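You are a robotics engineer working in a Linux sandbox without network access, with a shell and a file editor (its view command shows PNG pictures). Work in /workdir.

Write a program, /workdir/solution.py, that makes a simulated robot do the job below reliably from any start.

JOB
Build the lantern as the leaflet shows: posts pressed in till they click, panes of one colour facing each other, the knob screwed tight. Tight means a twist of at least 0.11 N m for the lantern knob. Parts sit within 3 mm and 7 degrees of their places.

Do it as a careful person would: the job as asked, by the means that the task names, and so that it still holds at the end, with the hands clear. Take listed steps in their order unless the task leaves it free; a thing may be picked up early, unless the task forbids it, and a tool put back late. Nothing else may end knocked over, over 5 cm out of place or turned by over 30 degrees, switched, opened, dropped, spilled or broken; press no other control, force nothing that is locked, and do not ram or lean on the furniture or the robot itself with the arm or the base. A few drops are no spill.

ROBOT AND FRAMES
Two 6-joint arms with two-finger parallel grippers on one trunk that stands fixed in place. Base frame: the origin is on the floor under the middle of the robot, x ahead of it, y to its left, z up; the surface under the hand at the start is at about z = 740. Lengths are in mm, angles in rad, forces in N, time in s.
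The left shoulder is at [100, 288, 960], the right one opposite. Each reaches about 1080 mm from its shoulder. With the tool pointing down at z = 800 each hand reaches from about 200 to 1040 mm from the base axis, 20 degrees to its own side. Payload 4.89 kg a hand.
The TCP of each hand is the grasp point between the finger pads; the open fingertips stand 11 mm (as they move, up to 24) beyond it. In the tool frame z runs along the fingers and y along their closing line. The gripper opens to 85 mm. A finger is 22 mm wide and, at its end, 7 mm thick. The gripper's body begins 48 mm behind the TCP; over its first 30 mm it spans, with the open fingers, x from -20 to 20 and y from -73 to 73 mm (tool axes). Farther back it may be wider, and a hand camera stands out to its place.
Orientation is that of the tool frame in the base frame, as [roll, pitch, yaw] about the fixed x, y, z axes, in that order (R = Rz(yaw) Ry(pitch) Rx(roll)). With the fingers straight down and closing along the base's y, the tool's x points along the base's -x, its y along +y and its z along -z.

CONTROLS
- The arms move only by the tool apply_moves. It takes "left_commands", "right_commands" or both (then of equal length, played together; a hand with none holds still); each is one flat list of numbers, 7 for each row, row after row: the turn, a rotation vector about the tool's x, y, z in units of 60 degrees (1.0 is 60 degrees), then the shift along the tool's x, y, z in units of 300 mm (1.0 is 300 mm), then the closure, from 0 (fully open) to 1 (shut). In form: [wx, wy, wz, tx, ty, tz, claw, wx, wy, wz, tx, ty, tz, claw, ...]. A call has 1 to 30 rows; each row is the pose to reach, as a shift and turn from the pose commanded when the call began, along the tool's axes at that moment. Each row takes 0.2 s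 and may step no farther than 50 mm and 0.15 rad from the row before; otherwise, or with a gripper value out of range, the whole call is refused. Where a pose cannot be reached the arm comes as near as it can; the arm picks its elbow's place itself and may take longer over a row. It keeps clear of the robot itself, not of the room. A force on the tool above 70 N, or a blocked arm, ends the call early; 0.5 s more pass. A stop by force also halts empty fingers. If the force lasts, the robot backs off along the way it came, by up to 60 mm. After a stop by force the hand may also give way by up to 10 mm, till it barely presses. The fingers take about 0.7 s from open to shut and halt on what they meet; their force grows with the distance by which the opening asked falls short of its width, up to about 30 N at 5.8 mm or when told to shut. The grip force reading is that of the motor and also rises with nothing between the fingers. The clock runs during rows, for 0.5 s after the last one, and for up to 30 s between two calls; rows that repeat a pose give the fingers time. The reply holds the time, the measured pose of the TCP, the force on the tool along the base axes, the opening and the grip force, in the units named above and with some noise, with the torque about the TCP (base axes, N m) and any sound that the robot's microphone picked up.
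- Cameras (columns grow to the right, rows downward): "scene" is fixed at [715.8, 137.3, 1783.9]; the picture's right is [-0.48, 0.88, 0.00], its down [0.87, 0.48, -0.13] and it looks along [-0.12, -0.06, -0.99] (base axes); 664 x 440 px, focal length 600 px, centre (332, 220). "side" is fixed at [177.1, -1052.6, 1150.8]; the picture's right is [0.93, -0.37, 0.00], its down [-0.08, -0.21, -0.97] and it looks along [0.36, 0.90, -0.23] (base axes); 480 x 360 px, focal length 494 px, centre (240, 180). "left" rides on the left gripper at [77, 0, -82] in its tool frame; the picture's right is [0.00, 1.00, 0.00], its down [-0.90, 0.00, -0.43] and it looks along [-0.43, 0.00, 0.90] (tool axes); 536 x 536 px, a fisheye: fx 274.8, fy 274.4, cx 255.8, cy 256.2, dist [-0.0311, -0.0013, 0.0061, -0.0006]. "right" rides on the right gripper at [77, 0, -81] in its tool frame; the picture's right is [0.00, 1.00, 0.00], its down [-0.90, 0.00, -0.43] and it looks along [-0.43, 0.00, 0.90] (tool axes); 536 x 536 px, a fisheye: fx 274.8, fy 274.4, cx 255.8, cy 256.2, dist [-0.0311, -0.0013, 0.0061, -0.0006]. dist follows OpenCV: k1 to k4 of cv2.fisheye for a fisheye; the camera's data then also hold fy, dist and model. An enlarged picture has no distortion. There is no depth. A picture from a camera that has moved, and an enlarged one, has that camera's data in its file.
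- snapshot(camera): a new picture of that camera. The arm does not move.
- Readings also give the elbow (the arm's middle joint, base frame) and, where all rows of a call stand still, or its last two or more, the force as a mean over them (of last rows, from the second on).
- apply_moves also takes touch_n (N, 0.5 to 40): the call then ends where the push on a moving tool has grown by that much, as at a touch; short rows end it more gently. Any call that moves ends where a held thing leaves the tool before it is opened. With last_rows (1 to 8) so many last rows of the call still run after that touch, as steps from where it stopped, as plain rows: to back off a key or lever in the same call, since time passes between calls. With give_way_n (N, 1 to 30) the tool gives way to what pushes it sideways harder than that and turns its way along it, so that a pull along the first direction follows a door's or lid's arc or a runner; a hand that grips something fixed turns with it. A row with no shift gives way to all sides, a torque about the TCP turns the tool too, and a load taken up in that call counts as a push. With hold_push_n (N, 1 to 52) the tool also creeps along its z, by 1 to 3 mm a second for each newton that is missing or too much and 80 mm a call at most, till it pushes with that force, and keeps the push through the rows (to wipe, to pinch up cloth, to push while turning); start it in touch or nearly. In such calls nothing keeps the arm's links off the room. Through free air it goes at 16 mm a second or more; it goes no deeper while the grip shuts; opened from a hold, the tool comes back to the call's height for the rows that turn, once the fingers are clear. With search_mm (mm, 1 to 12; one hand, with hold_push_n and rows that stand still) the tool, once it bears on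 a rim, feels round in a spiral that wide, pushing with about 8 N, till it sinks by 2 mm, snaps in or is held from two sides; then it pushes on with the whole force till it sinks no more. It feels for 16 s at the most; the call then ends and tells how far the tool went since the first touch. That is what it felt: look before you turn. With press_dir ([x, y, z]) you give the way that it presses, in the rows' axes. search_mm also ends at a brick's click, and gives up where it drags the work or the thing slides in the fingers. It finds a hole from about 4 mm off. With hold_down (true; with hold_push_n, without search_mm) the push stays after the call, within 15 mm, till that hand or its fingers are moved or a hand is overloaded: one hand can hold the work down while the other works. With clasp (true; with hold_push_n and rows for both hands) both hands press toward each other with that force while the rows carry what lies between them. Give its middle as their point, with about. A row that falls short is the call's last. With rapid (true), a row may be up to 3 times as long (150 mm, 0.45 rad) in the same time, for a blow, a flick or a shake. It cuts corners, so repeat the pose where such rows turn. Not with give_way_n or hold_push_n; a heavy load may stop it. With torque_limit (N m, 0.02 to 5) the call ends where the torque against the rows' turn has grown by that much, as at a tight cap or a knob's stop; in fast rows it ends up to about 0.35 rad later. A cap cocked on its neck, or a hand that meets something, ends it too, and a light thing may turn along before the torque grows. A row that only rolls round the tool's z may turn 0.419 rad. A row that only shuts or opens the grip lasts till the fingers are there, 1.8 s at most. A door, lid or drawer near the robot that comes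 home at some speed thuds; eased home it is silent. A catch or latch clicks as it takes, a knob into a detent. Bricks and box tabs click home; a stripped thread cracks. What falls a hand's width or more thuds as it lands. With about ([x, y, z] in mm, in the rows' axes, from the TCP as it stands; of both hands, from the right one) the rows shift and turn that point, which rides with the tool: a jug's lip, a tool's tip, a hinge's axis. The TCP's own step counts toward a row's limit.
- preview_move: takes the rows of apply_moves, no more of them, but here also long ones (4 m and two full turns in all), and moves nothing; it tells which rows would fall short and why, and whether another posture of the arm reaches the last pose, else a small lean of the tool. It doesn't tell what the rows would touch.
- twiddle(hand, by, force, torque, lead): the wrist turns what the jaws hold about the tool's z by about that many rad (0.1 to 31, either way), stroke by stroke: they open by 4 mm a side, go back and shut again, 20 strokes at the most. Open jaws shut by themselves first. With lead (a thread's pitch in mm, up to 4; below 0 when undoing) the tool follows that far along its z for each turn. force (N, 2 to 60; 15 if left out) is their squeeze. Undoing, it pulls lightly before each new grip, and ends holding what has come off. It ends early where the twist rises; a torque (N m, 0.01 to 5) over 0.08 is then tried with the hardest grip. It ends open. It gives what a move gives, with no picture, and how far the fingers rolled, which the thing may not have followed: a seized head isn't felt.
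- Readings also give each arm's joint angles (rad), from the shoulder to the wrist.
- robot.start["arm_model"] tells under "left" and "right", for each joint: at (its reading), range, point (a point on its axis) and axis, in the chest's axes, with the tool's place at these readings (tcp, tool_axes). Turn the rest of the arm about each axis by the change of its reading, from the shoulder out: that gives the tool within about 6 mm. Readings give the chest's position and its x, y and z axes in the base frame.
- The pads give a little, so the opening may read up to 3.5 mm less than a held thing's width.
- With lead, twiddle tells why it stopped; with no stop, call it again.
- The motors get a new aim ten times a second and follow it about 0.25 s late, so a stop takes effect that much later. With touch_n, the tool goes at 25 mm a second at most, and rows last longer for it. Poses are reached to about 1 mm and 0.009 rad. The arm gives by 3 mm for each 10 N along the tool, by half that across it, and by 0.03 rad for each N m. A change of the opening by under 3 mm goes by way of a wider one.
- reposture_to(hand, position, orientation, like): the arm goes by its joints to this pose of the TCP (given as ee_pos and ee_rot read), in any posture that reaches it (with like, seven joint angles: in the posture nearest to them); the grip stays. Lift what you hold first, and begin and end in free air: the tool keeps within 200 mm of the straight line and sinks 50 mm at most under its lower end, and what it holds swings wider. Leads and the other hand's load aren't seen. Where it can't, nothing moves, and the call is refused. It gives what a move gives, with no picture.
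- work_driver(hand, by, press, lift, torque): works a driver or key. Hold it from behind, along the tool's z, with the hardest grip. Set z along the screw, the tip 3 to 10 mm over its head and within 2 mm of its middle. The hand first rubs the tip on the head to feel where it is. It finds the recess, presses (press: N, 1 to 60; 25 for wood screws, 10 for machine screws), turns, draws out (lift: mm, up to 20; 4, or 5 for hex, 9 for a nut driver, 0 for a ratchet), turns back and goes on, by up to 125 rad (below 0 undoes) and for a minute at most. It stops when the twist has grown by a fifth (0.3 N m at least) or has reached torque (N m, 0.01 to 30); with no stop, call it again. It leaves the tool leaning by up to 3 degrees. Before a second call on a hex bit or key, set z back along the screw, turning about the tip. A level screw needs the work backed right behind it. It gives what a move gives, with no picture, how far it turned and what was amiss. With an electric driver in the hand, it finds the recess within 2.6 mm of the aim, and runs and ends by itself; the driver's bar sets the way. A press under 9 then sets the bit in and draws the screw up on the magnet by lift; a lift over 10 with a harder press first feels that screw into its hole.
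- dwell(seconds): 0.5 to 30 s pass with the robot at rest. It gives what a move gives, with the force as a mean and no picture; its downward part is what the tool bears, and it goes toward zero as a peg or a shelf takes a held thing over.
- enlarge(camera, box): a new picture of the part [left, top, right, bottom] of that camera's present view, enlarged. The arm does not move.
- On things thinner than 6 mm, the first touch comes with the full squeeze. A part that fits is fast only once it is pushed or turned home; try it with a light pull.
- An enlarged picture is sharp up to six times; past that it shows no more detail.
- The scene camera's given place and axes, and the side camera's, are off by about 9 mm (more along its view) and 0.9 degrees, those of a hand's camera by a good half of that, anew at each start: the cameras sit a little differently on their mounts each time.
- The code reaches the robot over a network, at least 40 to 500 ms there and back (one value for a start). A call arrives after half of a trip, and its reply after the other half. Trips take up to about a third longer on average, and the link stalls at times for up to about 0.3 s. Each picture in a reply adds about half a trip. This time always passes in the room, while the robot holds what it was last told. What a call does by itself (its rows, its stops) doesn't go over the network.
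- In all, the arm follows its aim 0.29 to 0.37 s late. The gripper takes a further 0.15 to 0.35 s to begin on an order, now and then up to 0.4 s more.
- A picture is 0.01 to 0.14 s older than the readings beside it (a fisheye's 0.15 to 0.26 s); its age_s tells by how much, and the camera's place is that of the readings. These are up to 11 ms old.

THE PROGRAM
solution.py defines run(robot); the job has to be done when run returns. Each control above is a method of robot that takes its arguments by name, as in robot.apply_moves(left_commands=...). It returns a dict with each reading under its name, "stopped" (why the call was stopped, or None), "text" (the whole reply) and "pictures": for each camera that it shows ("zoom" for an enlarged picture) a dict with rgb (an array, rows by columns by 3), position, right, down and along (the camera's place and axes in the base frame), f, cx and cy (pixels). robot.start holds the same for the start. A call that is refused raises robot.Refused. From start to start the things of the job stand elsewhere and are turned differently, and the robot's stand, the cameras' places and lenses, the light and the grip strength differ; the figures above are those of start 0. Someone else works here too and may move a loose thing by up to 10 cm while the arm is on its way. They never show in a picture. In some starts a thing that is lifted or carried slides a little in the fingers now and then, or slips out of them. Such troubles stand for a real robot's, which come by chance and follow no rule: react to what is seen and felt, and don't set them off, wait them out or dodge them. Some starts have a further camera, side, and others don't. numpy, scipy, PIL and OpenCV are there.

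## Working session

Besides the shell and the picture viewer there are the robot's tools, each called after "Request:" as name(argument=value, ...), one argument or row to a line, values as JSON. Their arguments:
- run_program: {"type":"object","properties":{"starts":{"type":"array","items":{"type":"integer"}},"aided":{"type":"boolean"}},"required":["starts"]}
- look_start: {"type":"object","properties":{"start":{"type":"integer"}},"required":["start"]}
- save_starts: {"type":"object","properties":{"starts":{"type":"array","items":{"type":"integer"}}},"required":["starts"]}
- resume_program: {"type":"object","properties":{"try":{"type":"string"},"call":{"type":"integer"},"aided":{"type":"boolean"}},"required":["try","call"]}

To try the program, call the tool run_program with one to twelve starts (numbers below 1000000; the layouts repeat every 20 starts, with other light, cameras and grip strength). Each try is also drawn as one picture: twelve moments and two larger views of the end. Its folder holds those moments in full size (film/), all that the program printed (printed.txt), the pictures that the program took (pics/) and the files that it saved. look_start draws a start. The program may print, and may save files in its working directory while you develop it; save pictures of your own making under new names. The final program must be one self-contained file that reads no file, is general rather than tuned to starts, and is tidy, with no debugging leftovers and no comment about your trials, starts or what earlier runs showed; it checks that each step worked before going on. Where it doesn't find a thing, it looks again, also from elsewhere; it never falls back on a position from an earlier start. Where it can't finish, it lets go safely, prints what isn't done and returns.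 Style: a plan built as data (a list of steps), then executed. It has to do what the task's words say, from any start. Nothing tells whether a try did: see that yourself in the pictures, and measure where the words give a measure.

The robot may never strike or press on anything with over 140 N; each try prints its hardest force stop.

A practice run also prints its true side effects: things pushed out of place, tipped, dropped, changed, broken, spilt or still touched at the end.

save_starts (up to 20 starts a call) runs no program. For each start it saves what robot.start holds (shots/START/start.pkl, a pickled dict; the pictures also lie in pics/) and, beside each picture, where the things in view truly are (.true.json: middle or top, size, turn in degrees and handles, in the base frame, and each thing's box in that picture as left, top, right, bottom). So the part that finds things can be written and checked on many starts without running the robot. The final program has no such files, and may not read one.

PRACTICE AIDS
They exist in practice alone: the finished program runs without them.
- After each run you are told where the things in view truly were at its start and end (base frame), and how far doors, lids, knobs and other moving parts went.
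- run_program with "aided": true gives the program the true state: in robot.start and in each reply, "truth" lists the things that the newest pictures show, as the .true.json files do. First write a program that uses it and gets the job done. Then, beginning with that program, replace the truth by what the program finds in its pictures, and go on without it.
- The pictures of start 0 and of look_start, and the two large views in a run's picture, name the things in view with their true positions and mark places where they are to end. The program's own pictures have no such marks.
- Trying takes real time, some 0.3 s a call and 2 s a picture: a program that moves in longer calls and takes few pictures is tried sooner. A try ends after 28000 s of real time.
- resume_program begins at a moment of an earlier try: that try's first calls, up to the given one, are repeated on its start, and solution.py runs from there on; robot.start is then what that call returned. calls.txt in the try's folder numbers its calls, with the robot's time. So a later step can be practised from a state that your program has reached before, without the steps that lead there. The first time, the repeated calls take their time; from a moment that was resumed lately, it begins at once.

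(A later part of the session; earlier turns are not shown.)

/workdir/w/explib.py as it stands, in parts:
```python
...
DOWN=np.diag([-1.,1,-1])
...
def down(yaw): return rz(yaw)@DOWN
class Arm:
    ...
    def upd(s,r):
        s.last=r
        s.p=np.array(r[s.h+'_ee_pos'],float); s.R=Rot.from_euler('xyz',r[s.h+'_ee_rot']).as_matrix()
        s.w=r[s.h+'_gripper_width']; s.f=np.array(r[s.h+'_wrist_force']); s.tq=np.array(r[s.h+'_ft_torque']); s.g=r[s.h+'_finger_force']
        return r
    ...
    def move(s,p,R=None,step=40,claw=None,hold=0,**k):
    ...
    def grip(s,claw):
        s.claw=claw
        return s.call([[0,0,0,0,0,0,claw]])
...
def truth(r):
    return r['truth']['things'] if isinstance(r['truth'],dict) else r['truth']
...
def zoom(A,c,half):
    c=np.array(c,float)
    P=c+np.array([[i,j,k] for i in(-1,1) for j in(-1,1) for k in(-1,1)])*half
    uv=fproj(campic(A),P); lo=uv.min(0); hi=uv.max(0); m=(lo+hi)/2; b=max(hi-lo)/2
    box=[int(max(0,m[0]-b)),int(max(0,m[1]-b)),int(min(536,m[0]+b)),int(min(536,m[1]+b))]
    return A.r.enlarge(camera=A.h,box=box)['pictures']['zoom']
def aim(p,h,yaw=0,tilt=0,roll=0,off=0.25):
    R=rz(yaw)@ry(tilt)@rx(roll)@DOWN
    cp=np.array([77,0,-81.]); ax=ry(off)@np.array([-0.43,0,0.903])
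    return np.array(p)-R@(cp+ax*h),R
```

View /workdir/w/a.png

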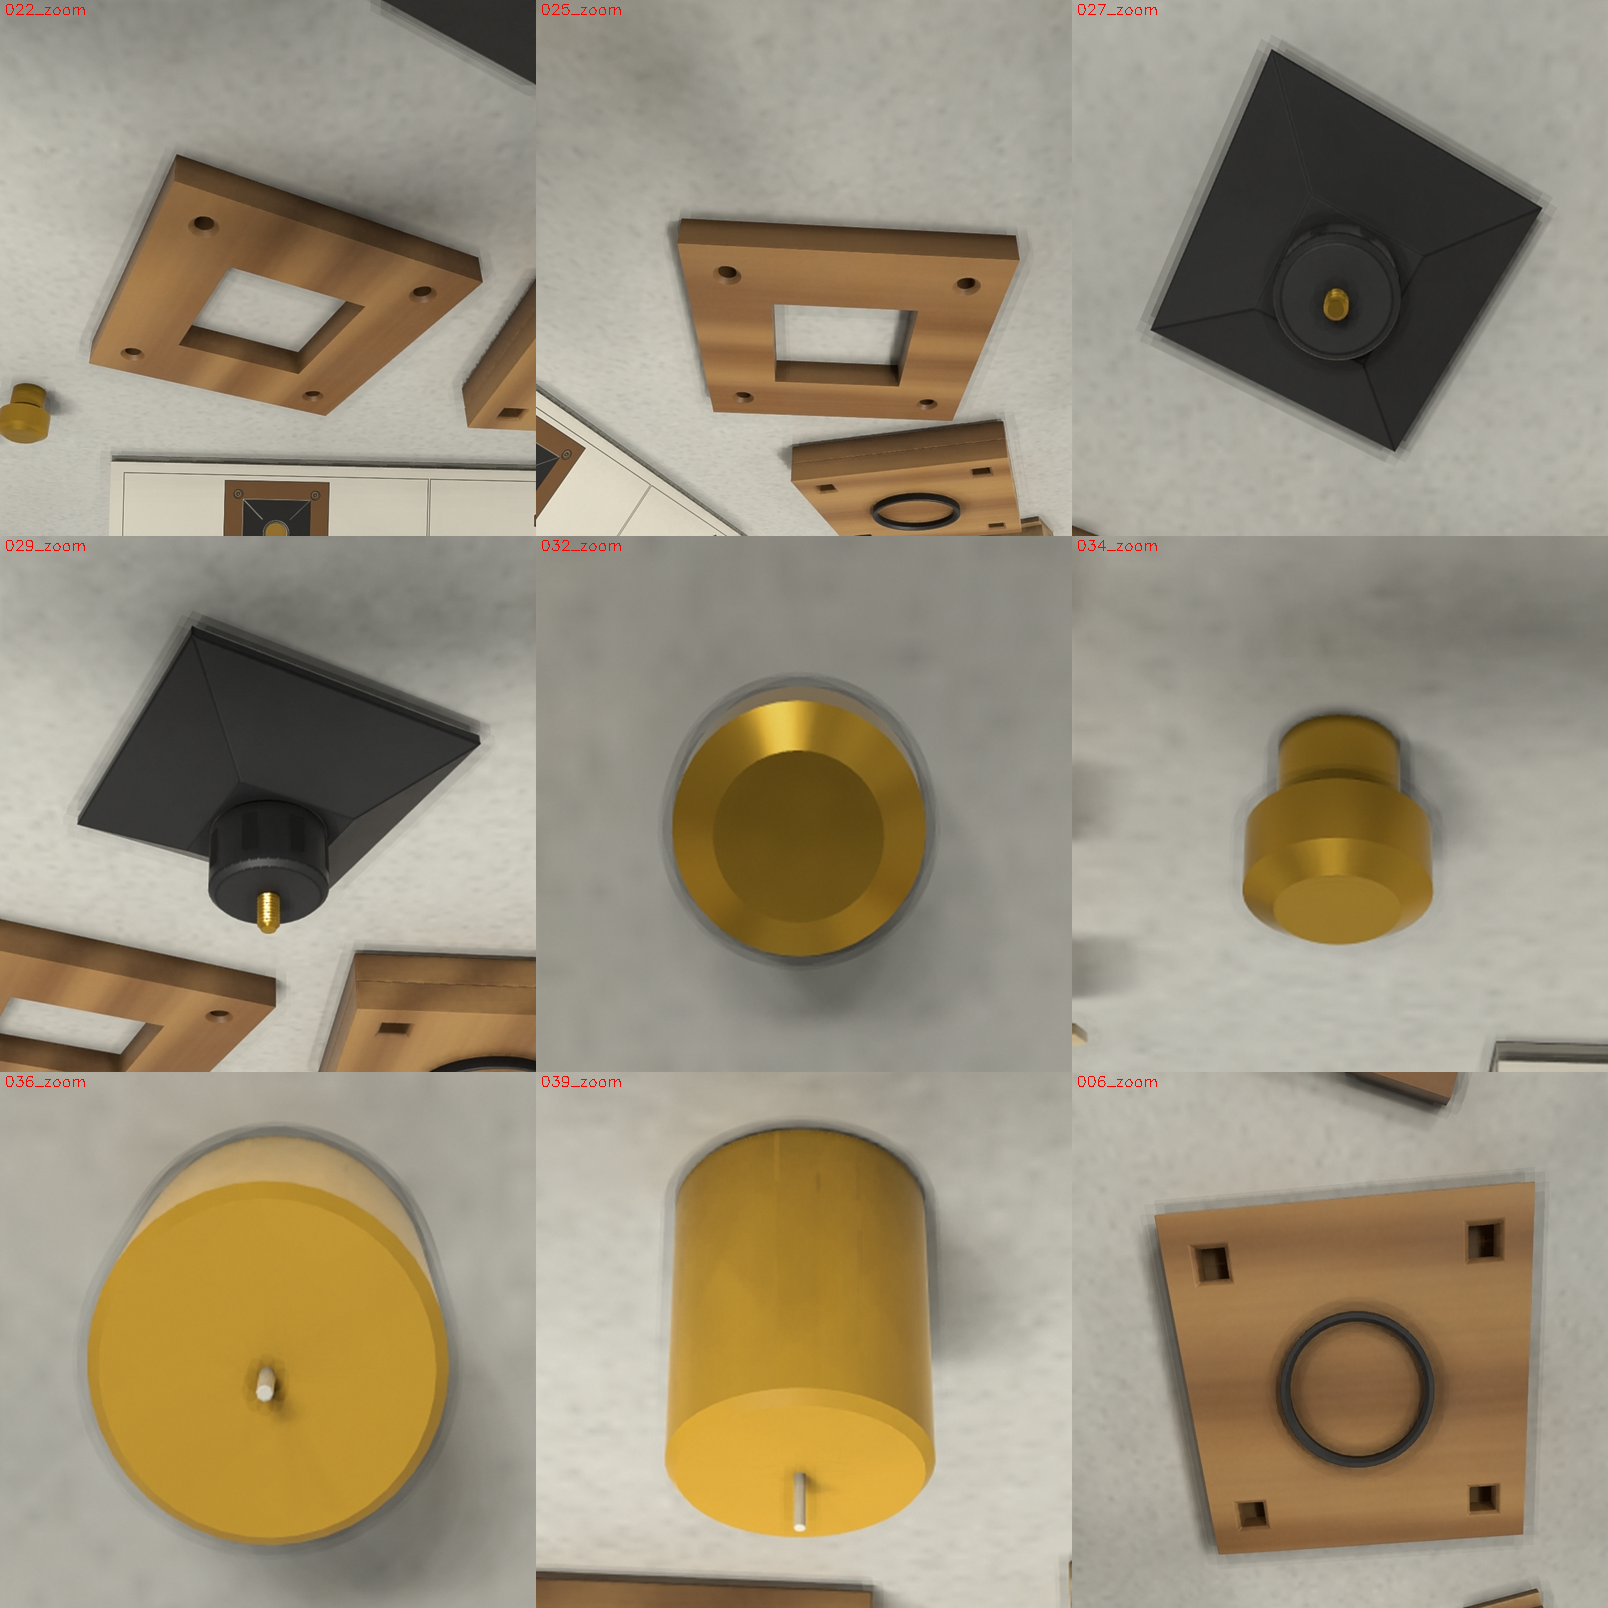

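View /workdir/w/b.png

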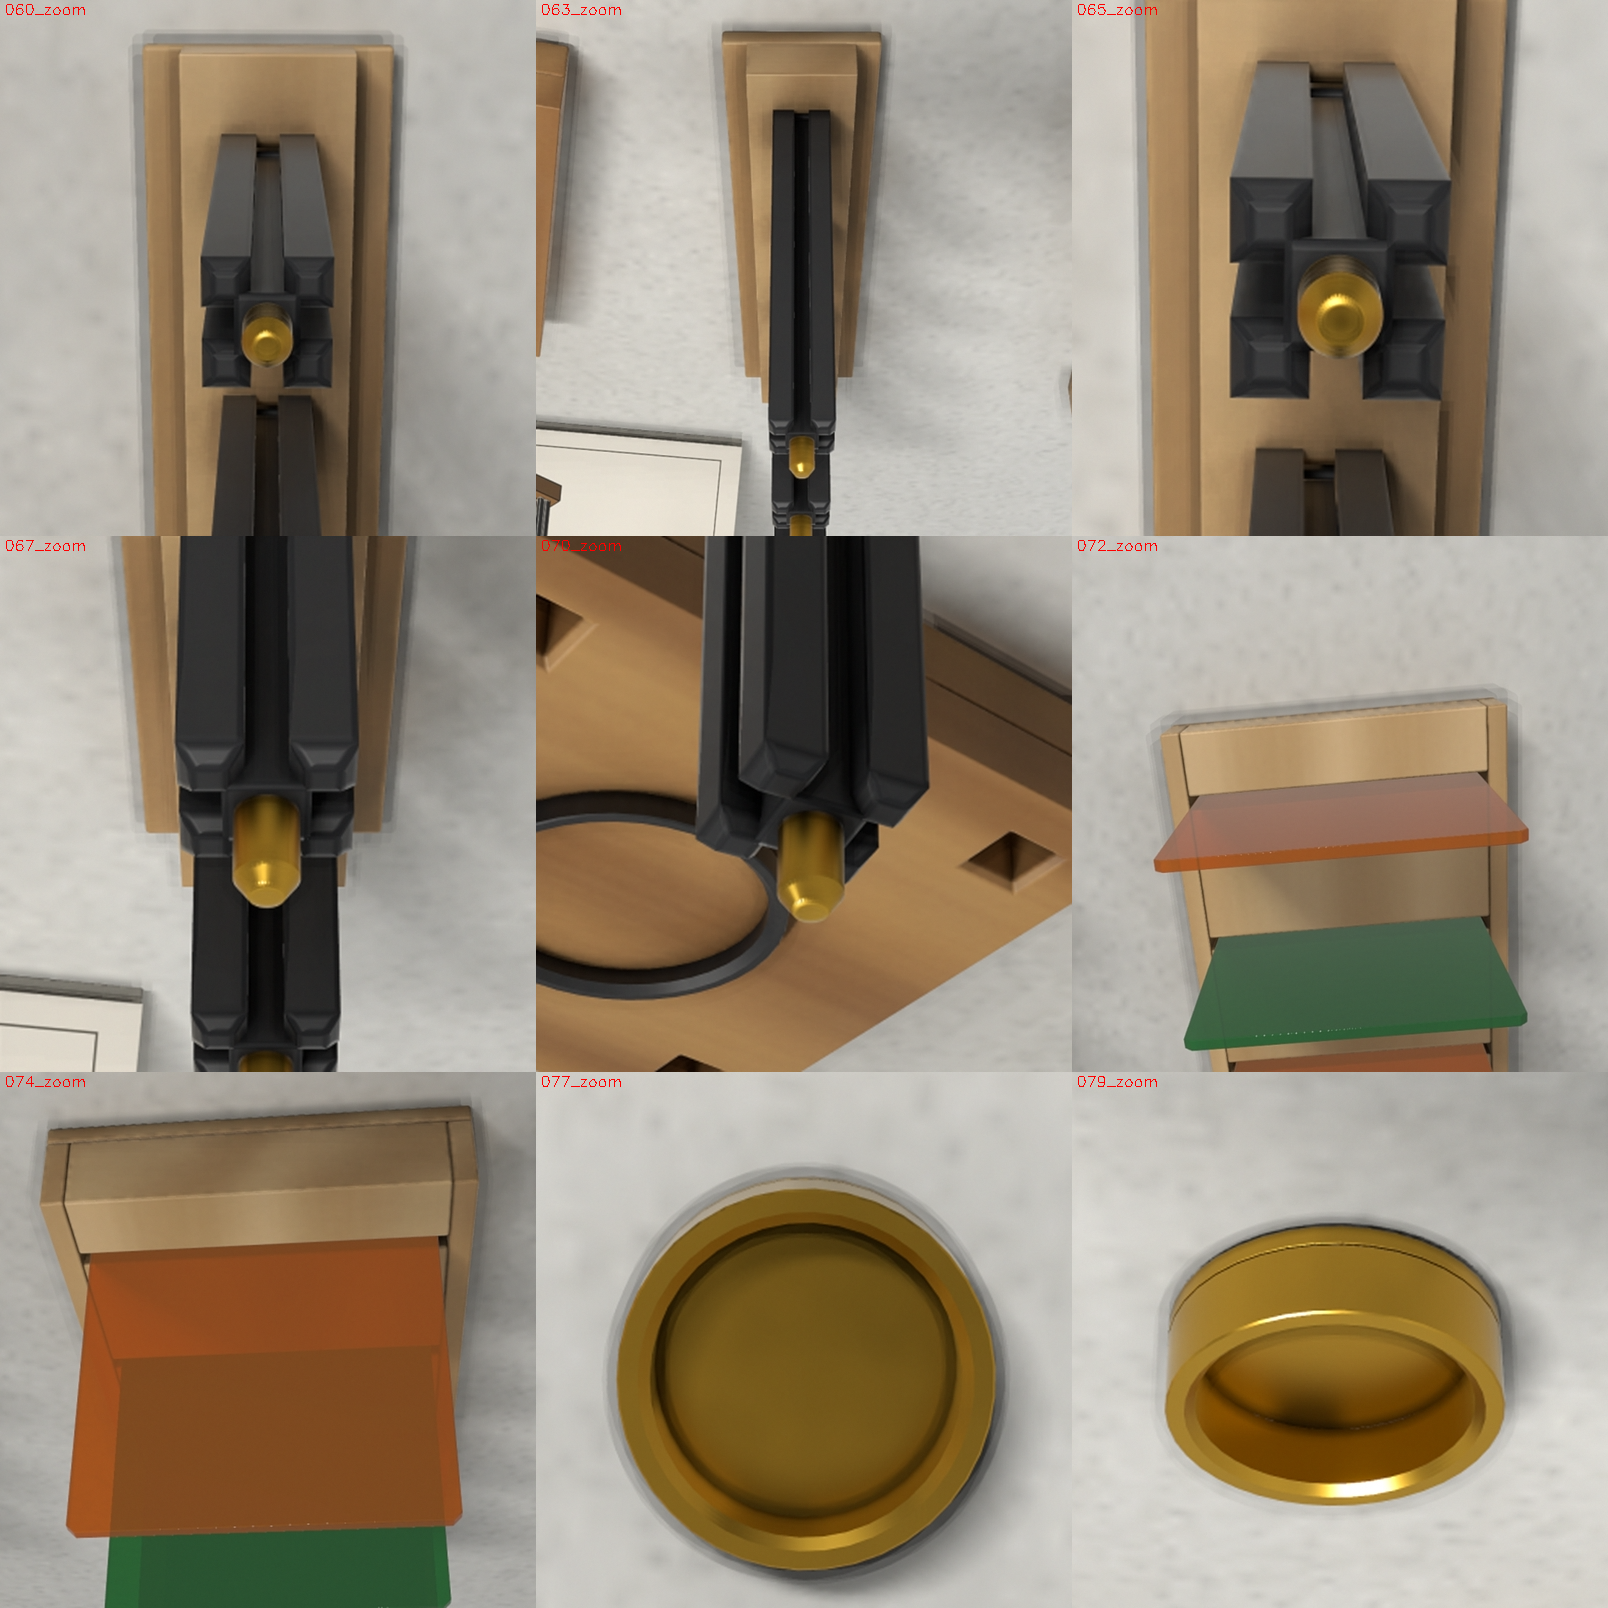

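```bash
cd /workdir; cat > w/geo.py <<'E'
import numpy as np, cv2, pickle
from scipy.spatial.transform import Rotation as Rot
from scipy.optimize import least_squares
from scipy.ndimage import map_coordinates, gaussian_filter1d
def rz(a): return Rot.from_rotvec([0,0,a]).as_matrix()
class V:
    def __init__(s,pic):
        s.pic=pic; s.rgb=pic['rgb'].astype(np.float32); s.p=np.array(pic['position'],float)
        A=np.array([pic['right'],pic['down'],pic['along']]); u,_,vt=np.linalg.svd(A); s.A=u@vt
        r,g,b=s.rgb.transpose(2,0,1)
        s.F={'warm':(r-b),'dark':-(r+g+b)/3,'noblue':-b}
    def pose(s,c): return s.p+s.A.T@c[:3],Rot.from_rotvec(c[3:6]).as_matrix()@s.A
    def proj(s,P,c):
        p,A=s.pose(c); d=(P-p)@A.T
        return d[:,:2]/d[:,2:]*s.pic['f']+[s.pic['cx'],s.pic['cy']]
    def ray(s,uv,c):
        p,A=s.pose(c); d=np.array([(uv[0]-s.pic['cx'])/s.pic['f'],(uv[1]-s.pic['cy'])/s.pic['f'],1])@A
        return p,d/np.linalg.norm(d)
    def hit(s,uv,z,c):
        p,d=s.ray(uv,c); return p+d*(z-p[2])/d[2]
def match(F,uv,n,k):
    t=n[:,::-1]*[1,-1]; s=np.arange(-k-2,k+2.01,0.5)
    pts=uv[:,None,None]+s[None,:,None,None]*n[:,None,None]+np.array([-2,-1,0,1,2])[None,None,:,None]*t[:,None,None]
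    v=map_coordinates(F,[pts[...,1],pts[...,0]],order=1,mode='nearest').mean(2)
    g=-gaussian_filter1d(v,1.5,axis=1,order=1)*2
    i=np.argmax(g[:,4:-4],1)+4; r=np.arange(len(uv)); a,b,c=g[r,i-1],g[r,i],g[r,i+1]
    d=s[i]+0.5*np.clip(0.5*(a-c)/np.minimum(a-2*b+c,-1e-6),-1,1)
    return d,b
def square(h,z,n=20,c=(0,0),fr=0.9):
    P=[];N=[];T=[]
    for k in range(4):
        R=rz(k*np.pi/2)
        for t in np.linspace(-fr,fr,n): P.append(R@[h,t*h,z]+[*c,0]);N.append(R@[1,0,0]);T.append(R@[0,1,0])
    return np.array(P),np.array(N),np.array(T)
def circle(r,z,n=48,c=(0,0)):
    a=np.arange(n)*2*np.pi/n; N=np.c_[np.cos(a),np.sin(a),0*a]
    return N*r+[*c,z],N,np.c_[-np.sin(a),np.cos(a),0*a]
def normals(v,P,N,T,c):
    uv=v.proj(P,c); t=v.proj(P+T*.1,c)-uv; t/=np.linalg.norm(t,axis=1)[:,None]; n=t[:,::-1]*[1,-1]
    n*=np.sign(((v.proj(P+N*.1,c)-uv)*n).sum(1))[:,None]
    return uv,n
def calib(views,x0,verbose=True):
    x=np.r_[np.zeros(6),x0]
    def world(x):
        P,N,T=square(x[10],0); R=rz(x[9]); return P@R.T+x[6:9],N@R.T,T@R.T
    for k in (25,12,6,3,3):
        M=[]
        for v in views:
            P,N,T=world(x); uv,n=normals(v,P,N,T,x[:6]); d,g=match(v.F['warm'],uv,n,k)
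            ok=(((v.p-P)*N).sum(1)<-8)&(g>3)
            M.append((v,ok,uv+d[:,None]*n,n))
        def res(x,split=False):
            P=world(x)[0]; r=[((v.proj(P,x[:6])-q)*n).sum(1)[ok] for v,ok,q,n in M]
            return r if split else np.concatenate(r)
        o=least_squares(res,x,loss='soft_l1',f_scale=max(.3,k/10),x_scale=[1,1,1,.003,.003,.003,1,1,1,.01,1]); x=o.x
    if verbose:
        print('corr',x[:3].round(2),np.degrees(x[3:6]).round(3),'base',x[6:9].round(2),np.degrees(x[9]).round(2),'half',x[10].round(2))
        print('rms',[(len(r),round(float(np.sqrt(np.mean(r**2))),2)) for r in res(x,True)])
        print('sd',(np.sqrt(np.diag(np.linalg.inv(o.jac.T@o.jac)))*.3).round(4))
    return x
if __name__=='__main__':
    D=pickle.load(open('runs/004_start0/views.pkl','rb')); C={}
    for hand in('right','left'):
        vs=[V(d[2]) for d in D if d[0]==hand and d[1]=='base']
        x=calib(vs,[663,15,766,np.radians(-5),65]); C[hand]=x
        calib([vs[i] for i in (0,2,3,4,6,7)],[663,15,766,np.radians(-5),65])
        calib([vs[i] for i in (1,2,3,5,6,7)],[663,15,766,np.radians(-5),65])
    pickle.dump(C,open('w/cal0.pkl','wb'))
E
python3 w/geo.py
```

```text
corr [ 1.87 -3.52  0.66] [0.38  0.22  0.338] base [662.91  15.12 765.56] -5.05 half 64.87
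rms [(80, 0.29), (80, 0.36), (80, 0.24), (60, 0.33), (80, 0.32), (80, 0.52), (60, 0.53), (60, 0.25)]
sd [9.980e-02 1.284e-01 3.324e-01 3.000e-04 7.000e-04 2.100e-03 1.300e-02
 1.260e-02 9.160e-02 2.200e-03 9.170e-02]
corr [ 1.95 -3.25  0.16] [0.347 0.237 0.303] base [662.82  15.13 765.66] -5.08 half 64.96
rms [(80, 0.31), (80, 0.11), (60, 0.35), (80, 0.22), (60, 0.46), (60, 0.24)]
sd [1.072e-01 1.330e-01 3.291e-01 3.000e-04 7.000e-04 2.200e-03 1.370e-02
 1.230e-02 9.070e-02 2.300e-03 8.960e-02]
corr [ 1.59 -3.68  0.69] [0.411 0.192 0.255] base [662.97  15.13 765.46] -5.11 half 64.89
rms [(80, 0.41), (80, 0.23), (60, 0.31), (80, 0.36), (60, 0.58), (60, 0.25)]
sd [1.078e-01 1.488e-01 3.680e-01 3.000e-04 7.000e-04 2.200e-03 1.520e-02
 1.610e-02 9.800e-02 2.300e-03 1.011e-01]
corr [-1.41  1.28 -9.23] [-0.381 -0.008 -0.095] base [663.02  14.24 765.42] -5.21 half 64.91
rms [(80, 0.24), (80, 0.18), (80, 0.36), (60, 0.26), (80, 0.74), (80, 0.37), (60, 0.12), (60, 0.11)]
sd [9.550e-02 1.409e-01 3.391e-01 3.000e-04 6.000e-04 2.000e-03 1.620e-02
 1.340e-02 7.020e-02 2.000e-03 8.650e-02]
corr [-1.35  2.02 -9.45] [-0.493  0.03  -0.247] base [662.94  14.32 765.5 ] -5.38 half 64.98
rms [(80, 0.6), (80, 0.31), (60, 0.22), (80, 0.35), (60, 0.09), (60, 0.07)]
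sd [1.034e-01 1.484e-01 3.521e-01 3.000e-04 6.000e-04 2.100e-03 2.000e-02
 1.620e-02 7.270e-02 2.100e-03 8.690e-02]
corr [-1.76  1.06 -8.74] [-0.368 -0.084  0.014] base [663.01  14.16 765.43] -5.09 half 64.79
rms [(80, 0.15), (80, 0.18), (60, 0.27), (80, 0.3), (60, 0.18), (60, 0.15)]
sd [9.840e-02 1.486e-01 3.600e-01 3.000e-04 6.000e-04 2.100e-03 1.510e-02
 1.390e-02 7.380e-02 2.100e-03 9.240e-02]
```

```bash
cd /workdir; cat > w/meas.py <<'E'
from geo import *
D=pickle.load(open('runs/004_start0/views.pkl','rb')); C=pickle.load(open('w/cal0.pkl','rb'))
Z=[d for d in D if d[1]!='fish']
names=sorted(int(f[:3]) for f in __import__('os').listdir('runs/004_start0/pics') if f.endswith('zoom.png'))
W={n:(V(d[2]),C[d[0]][:6]) for n,d in zip(names,Z)}
def tri(*obs):
    A=0;b=0
    for n,uv in obs:
        v,c=W[n]; p,d=v.ray(uv,c); M=np.eye(3)-np.outer(d,d); A=A+M; b=b+M@p
    return np.linalg.solve(A,b)
def ortho(n,o,ex,ey,half,s=8,grid=5,vc=None):
    v,c=vc or W[n]; u=np.arange(-half*s,half*s+1)/s
    X,Y=np.meshgrid(u,-u); P=np.array(o)+X[...,None]*ex+Y[...,None]*ey
    uv=v.proj(P.reshape(-1,3),c).reshape(*X.shape,2).astype(np.float32)
    im=cv2.remap(v.rgb,uv[...,0],uv[...,1],cv2.INTER_CUBIC).clip(0,255)
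    im=(255*(im/255)**.75).astype(np.uint8)[:,:,::-1].copy()
    for g in range(-int(half//grid)*grid,int(half)+1,grid):
        k=int((g+half)*s)
        im[k,::3]=(255,255,0) if g else (0,0,255); im[::3,k]=(255,255,0) if g else (0,0,255)
    return im
if __name__=='__main__':
    print(names)
    x=C['right']; R=rz(x[9]); ez=np.array([0,0,1.])
    ims=[ortho(names[0],x[6:9]+R@[s*48,-s*48,0],R[:,0],R[:,1],12,20,2) for s in(1,-1)]
    ims.append(ortho(names[0],x[6:9]+[0,0,5.5],R[:,0],R[:,1],40,6,5))
    # frame
    R=rz(np.radians(-25)); o=np.array([648,-160,753.])
    ims.append(ortho(20,o,R[:,0],R[:,1],80,3,10))
    st=tri((27,(264,304)),(29,(268,393))); print('stud',st)
    ey=np.array([0,1.,0])
    ims.append(ortho(29,[st[0],st[1],770],ey,ez,40,6,5))
    k=tri((32,(263,300)),(34,(265,371))); print('knob',k)
    ims.append(ortho(34,[k[0],k[1],755],ey,ez,20,12,5))
    p=tri((65,(269,322)),(67,(266,361)),(70,(274,374))); print('pin',p)
    R=rz(np.radians(8))
    ims.append(ortho(65,[p[0],p[1],p[2]-13],R[:,0],R[:,1],12,20,2))
    ims.append(ortho(67,[p[0],p[1],856],R[:,1],ez,12,20,2))
    ims.append(ortho(67,np.array([p[0],p[1],856])-8*R[:,0],R[:,1],ez,12,20,2))
    cv2.imwrite('w/a.png',np.vstack([np.hstack(ims[i:i+3]) for i in (0,3,6)]))
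    print('wick',tri((36,(265,320)),(39,(263,455))))
    print('hood corners',tri((27,(200,50)),(29,(192,93))),tri((27,(470,208)),(29,(480,206))),tri((27,(79,329)),(29,(78,288))))
    print('hood sq',tri((27,(240,197)),(29,(240,246))),tri((27,(352,256)),(29,(355,283))))
    print('rib',tri((65,(158,179)),(67,(176,207))),tri((65,(378,181)),(67,(358,209))))
    print('rib foot',tri((60,(221,135)),(63,(237,110))))
    print('pane',tri((72,(83,325)),(74,(67,452))),tri((72,(456,294)),(74,(462,440))))
    print('pane',tri((72,(92,337)),(74,(76,465))),tri((72,(448,308)),(74,(452,453))))
E
PYTHONPATH=w python3 w/meas.py
```

```text
Traceback (most recent call last):
  File "/workdir/w/meas.py", line 1, in <module>
    from geo import *
  File "/workdir/w/geo.py", line 1, in <module>
    import numpy as np, cv2, pickle
ModuleNotFoundError: No module named 'cv2'
```

View /workdir/w/a.png

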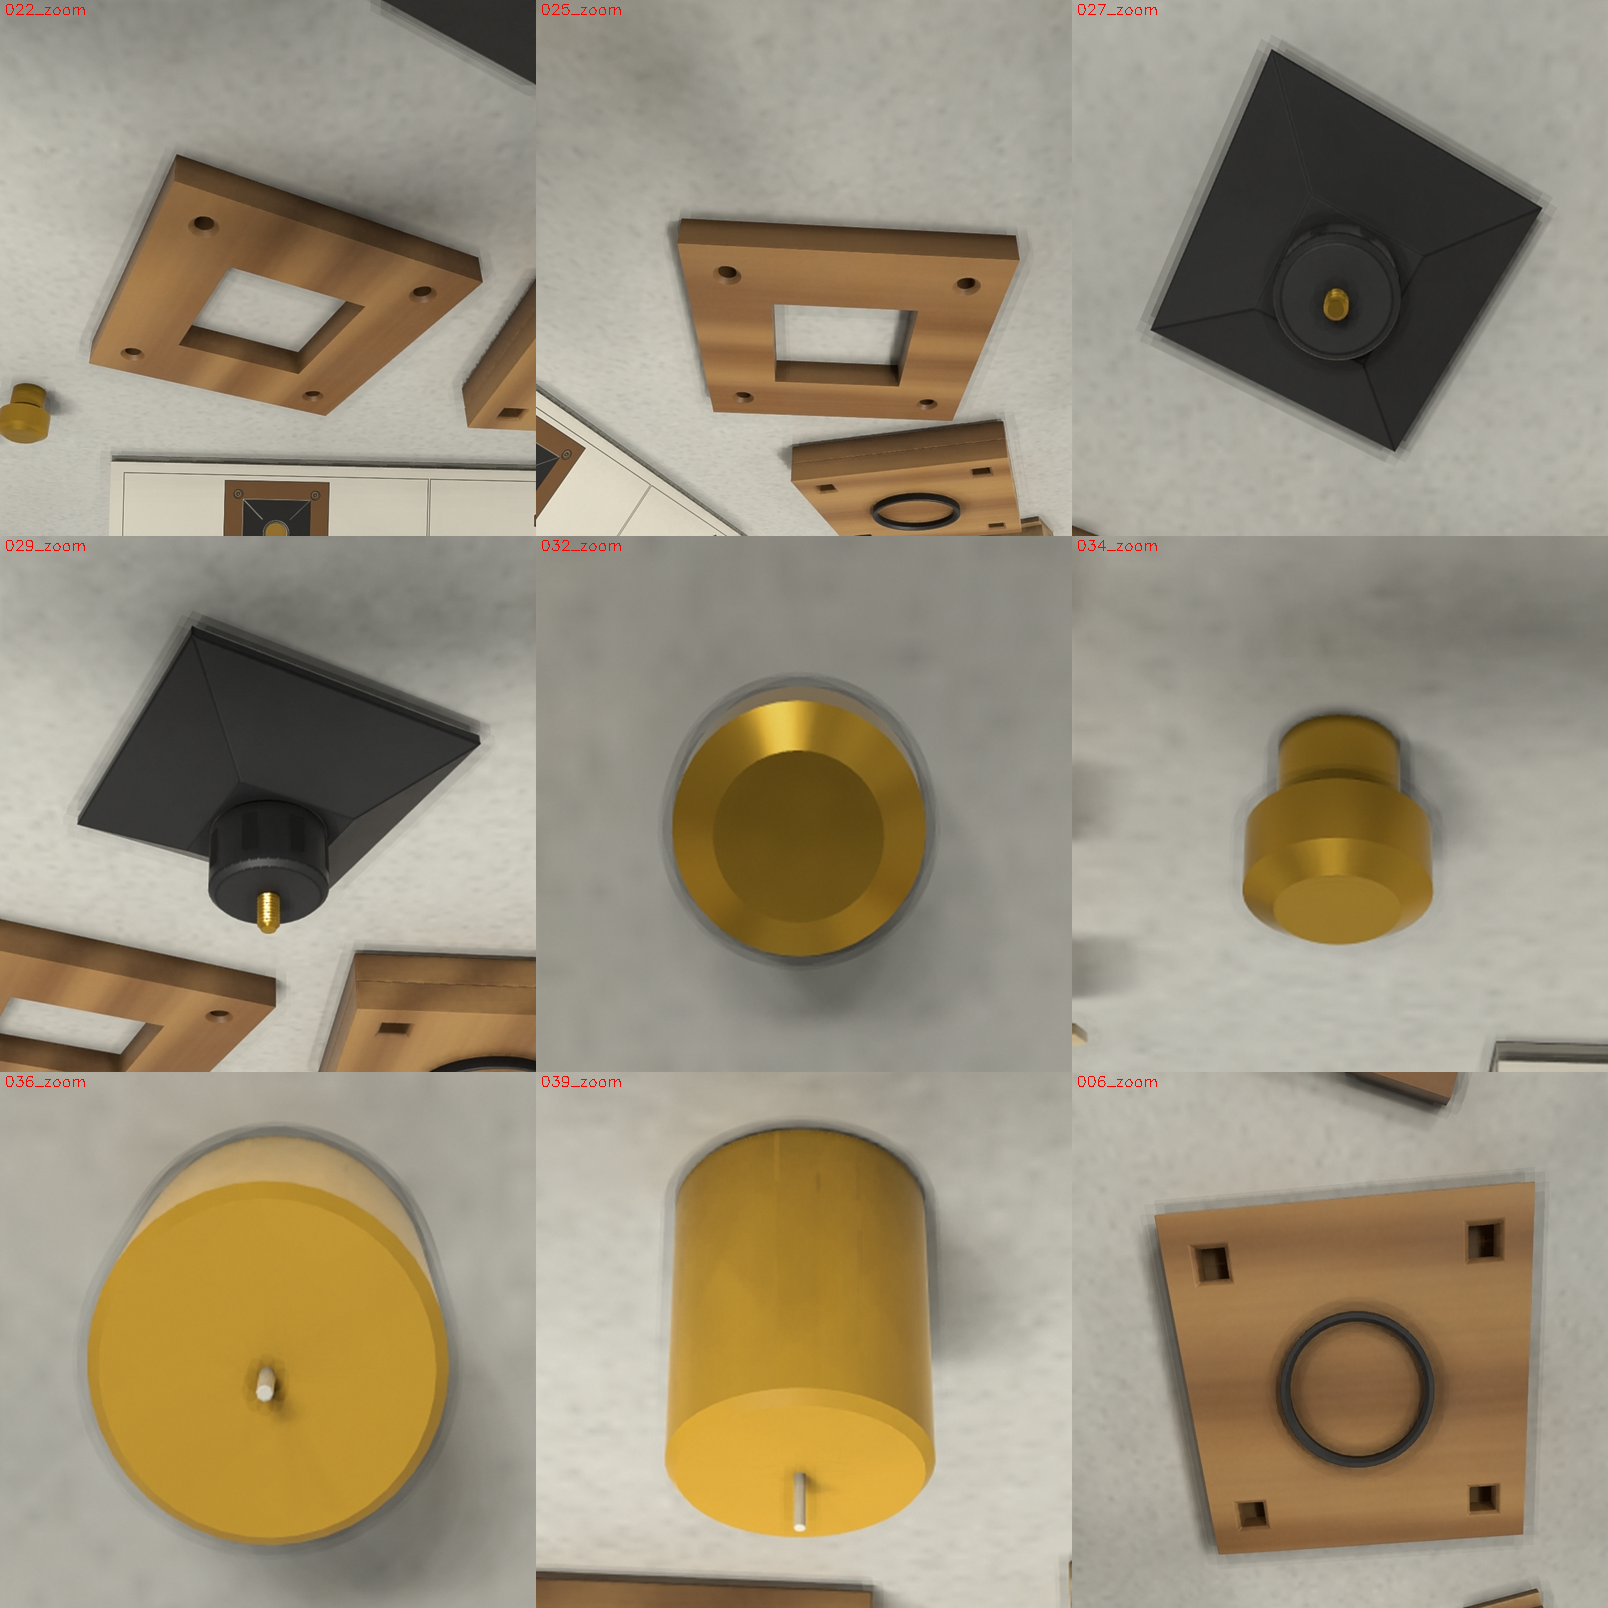

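```bash
cd /workdir; python3 w/meas.py
```

```text
[2, 3, 6, 8, 11, 12, 14, 17, 20, 22, 25, 27, 29, 32, 34, 36, 39, 43, 44, 46, 49, 51, 52, 55, 57, 60, 63, 65, 67, 70, 72, 74, 77, 79]
stud [480.67704631 -75.21037347 798.03149935]
knob [ 730.53379733 -291.11438969  767.57986334]
pin [612.08714874 151.162075   865.98708996]
wick [477.69757953  69.75946014 797.89821346]
hood corners [425.70386475 -92.91742168 748.40195137] [464.84077914 -18.45179012 749.36001158] [ 499.57963319 -131.60135784  750.64585468]
hood sq [460.19182726 -82.20097111 766.50319653] [474.94991214 -52.17703247 767.26865066]
rib [605.38838469 142.28641084 854.79301409] [603.05201579 157.95981462 855.09860098]
rib foot [605.20493087 142.41361364 757.4498089 ]
pane [610.49755923 260.3602041  840.39932907] [590.69871613 344.3658774  840.82068172]
pane [612.48092767 262.72640557 842.39677822] [593.77857883 342.90587993 842.50072974]
```

View /workdir/w/a.png

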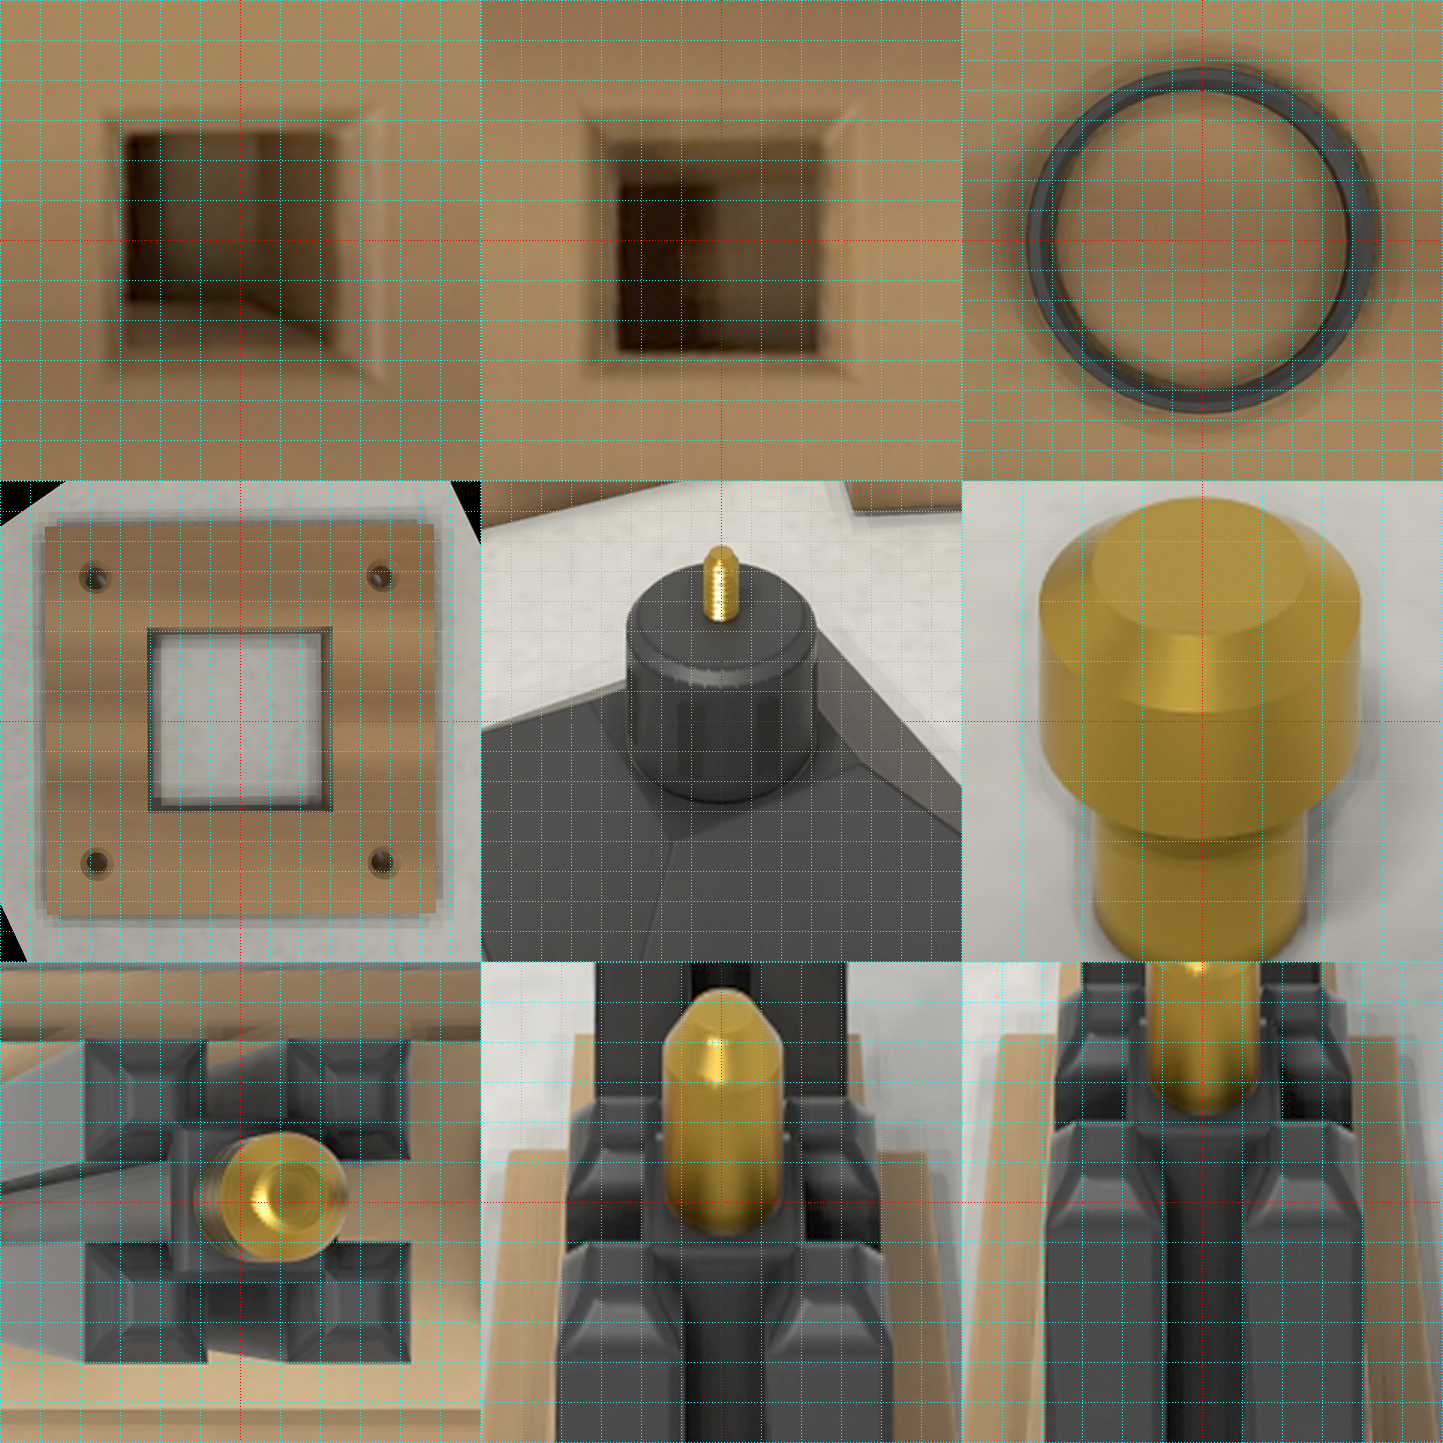

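```bash
cd /workdir; python3 - <<'E'
import json,collections
S=collections.defaultdict(set)
for i in range(20):
    for c in ['scene','left','right','side']:
        for t in json.load(open(f'shots/{i}/pics/000_{c}.true.json'))['things']:
            S[t['name']].add((tuple(t['size']),tuple(t['foot_top_z']),t['tilt']))
            if t['name'] in('leaflet',): print(i,t['centre'],t['yaw'])
for k,v in S.items(): print(k,v)
E
cat w/explib.py > solution.py; cat >> solution.py <<'E'
def tip(w): return 24-(57.15-np.sqrt(57.15**2-(w/2-5)**2))
def near(a,period,ref=0): return ref+(a-ref+period/2)%period-period/2
def run(robot):
    T=truth(robot.start)
    g=lambda n:[(np.array(t['centre'][:2]),np.radians(t['yaw'])) for t in T if t['name']==n]
    out=[]
    L,Rr=Arm(robot,'left'),Arm(robot,'right')
    def snap(A,name):
        out.append((A.h,name,robot.snapshot(camera=A.h)['pictures'][A.h],A.p,A.R))
    def zm(A,name,c,half):
        out.append((A.h,name,zoom(A,c,np.array(half)),A.p,A.R))
    def fine(A,p,R,n=3):
        for i in range(n):
            A.move(p,R)
            e=A.p-p; r=np.degrees(Rot.from_matrix(A.R@R.T).as_rotvec()); print('   err',e.round(2),r.round(2))
            if np.abs(e).max()<.25 and np.abs(r).max()<.15: break
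    def snd(A,tag):
        A.st(tag); print('     ',[l for l in A.last['text'].split('\n') if not l.startswith(('left_','right_','chest','t:','left j','right j'))])
    def pick(A,name,xy,z,yaw,w,zs=1000):
        R=down(yaw)
        A.move([*A.p[:2],max(A.p[2],zs)]); A.move([*xy,zs],R,claw=1-w/85)
        fine(A,np.r_[xy,z+45],R); A.move([*xy,z],R,step=20); fine(A,np.r_[xy,z],R,1); snd(A,name+' at')
        A.grip(1); snd(A,name+' grip')
        A.move([*xy,z+30],R,step=10);snd(A,name+' lift'); A.move([*xy,zs],R); robot.dwell(seconds=1); snd(A,name+' up'); snap(A,name+' held')
    B,by=np.array([663,14.7]),np.radians(-5.1); ZB=765.5
    def bp(x,y): return B+rz(by)[:2,:2]@[x,y]
    def put(A,name,xy,z,yaw,above,f,w,zs=1000,rel=True):
        R=down(yaw); A.move([*xy,zs],R); fine(A,np.r_[xy,z+above],R); snap(A,name+' over')
        A.move([*xy,z-3],R,step=5,touch_n=f); snd(A,name+' down (want %.1f)'%z)
        if rel: release(A,name,w,zs)
    def release(A,name,w,zs=1000):
        A.grip(1-w/85); snd(A,name+' open'); A.move([*A.p[:2],zs]); 
    Rr.move([500,-350,1050],DOWN)
    A=L
    pick(A,'dish',g('candle dish')[0][0],768,0,66); put(A,'dish',B,768+25.5,0,12,5,62)
    pick(A,'candle',g('beeswax candle')[0][0],787,0,60); put(A,'candle',B,787+25.5+4,0,20,5,55)
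    for (xy,yaw),(sx,sy) in zip(g('lantern post'),((1,-1),(-1,-1),(1,1),(-1,1))):
        pick(A,'post',xy-[0,.6],845,near(yaw,np.pi/2),34)
        zm(A,'post held',A.p+[0,0,-50],[12,12,55])
        put(A,'post',bp(48*sx,48*sy),845+8.5,by,16,6,34,rel=False)
        for k in range(3):
            A.move(A.p+[0,0,-4],step=1,touch_n=12); snd(A,'  press')
        release(A,'post',34)
    P=g('orange pane')+g('green pane')
    for (xy,yaw),(sx,sy) in zip(P,((0,-1),(0,1),(1,0),(-1,0))):
        pick(A,'pane',xy-[0,.6],833,near(yaw,np.pi,-1.3),22)
        put(A,'pane',bp(48*sx,48*sy),833+20.5,by-(np.pi/2 if sx else 0),106,6,15)
    tcp,R=aim([*B,870],200,0); A.move(tcp,R); zm(A,'open top',[*B,860],[70,70,10])
    A.move([500,450,1050],DOWN)
    A=Rr
    xy,yaw=g('lantern frame')[0]; yaw=near(yaw,np.pi/2)
    pick(A,'frame',xy+rz(yaw)[:2,:2]@[0,-47.75],764,yaw,52)
    put(A,'frame',bp(0,-47.75),764+125.5,by,15,6,50)
    xy,yaw=g('lantern hood')[0]; yaw=near(yaw,np.pi/2)
    pick(A,'hood',np.array([480.7,-75.2]),792,yaw,50)
    put(A,'hood',B,792+138.5-8,by,15,6,50)
    tcp,R=aim([*B,900],200,0); A.move(tcp,R); zm(A,'hood on',[*B,890],[70,70,10])
    pick(A,'knob',np.array([730.6,-291.1]),772.5,0,45,zs=1020)
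    put(A,'knob',B,772.5+138.5-8+46,0,18,4,50,zs=1020,rel=False)
    for k in range(4):
        A.upd(robot.twiddle(hand=A.h,by=25,lead=1.0,torque=0.16)); snd(A,'twiddle')
        if A.last['stopped']: break
    release(A,'knob',50,1050)
    print(A.last.get('truth'))
    pickle.dump(out,open('views.pkl','wb'))
E
```

```text
lantern base {((130.0, 130.0, 31.0), (740.0, 771.0), 0)}
candle dish {((50.0, 50.0, 16.0), (740.0, 756.0), 0)}
beeswax candle {((40.0, 40.0, 59.0), (740.0, 799.0), 0)}
orange pane {((87.0, 3.0, 98.0), (745.0, 843.0), 0)}
green pane {((87.0, 3.0, 98.0), (745.0, 843.0), 0)}
lantern frame {((130.0, 130.0, 13.0), (740.0, 753.0), 0)}
lantern hood {((84.0, 84.0, 58.0), (740.0, 798.0), 0)}
lantern post {((16.0, 16.0, 119.0), (747.0, 866.0), 0)}
lantern knob {((27.0, 27.0, 28.0), (740.0, 768.0), 0)}
pane holder {((180.0, 104.0, 25.0), (740.0, 765.0), 0)}
post holder {((180.0, 44.0, 17.0), (740.0, 757.0), 0)}
carousel vane {((80.0, 30.0, 17.0), (752.0, 774.0), 3)}
lantern leaflet {((420.0, 193.0, 265.0), (740.0, 1005.0), 0)}
```

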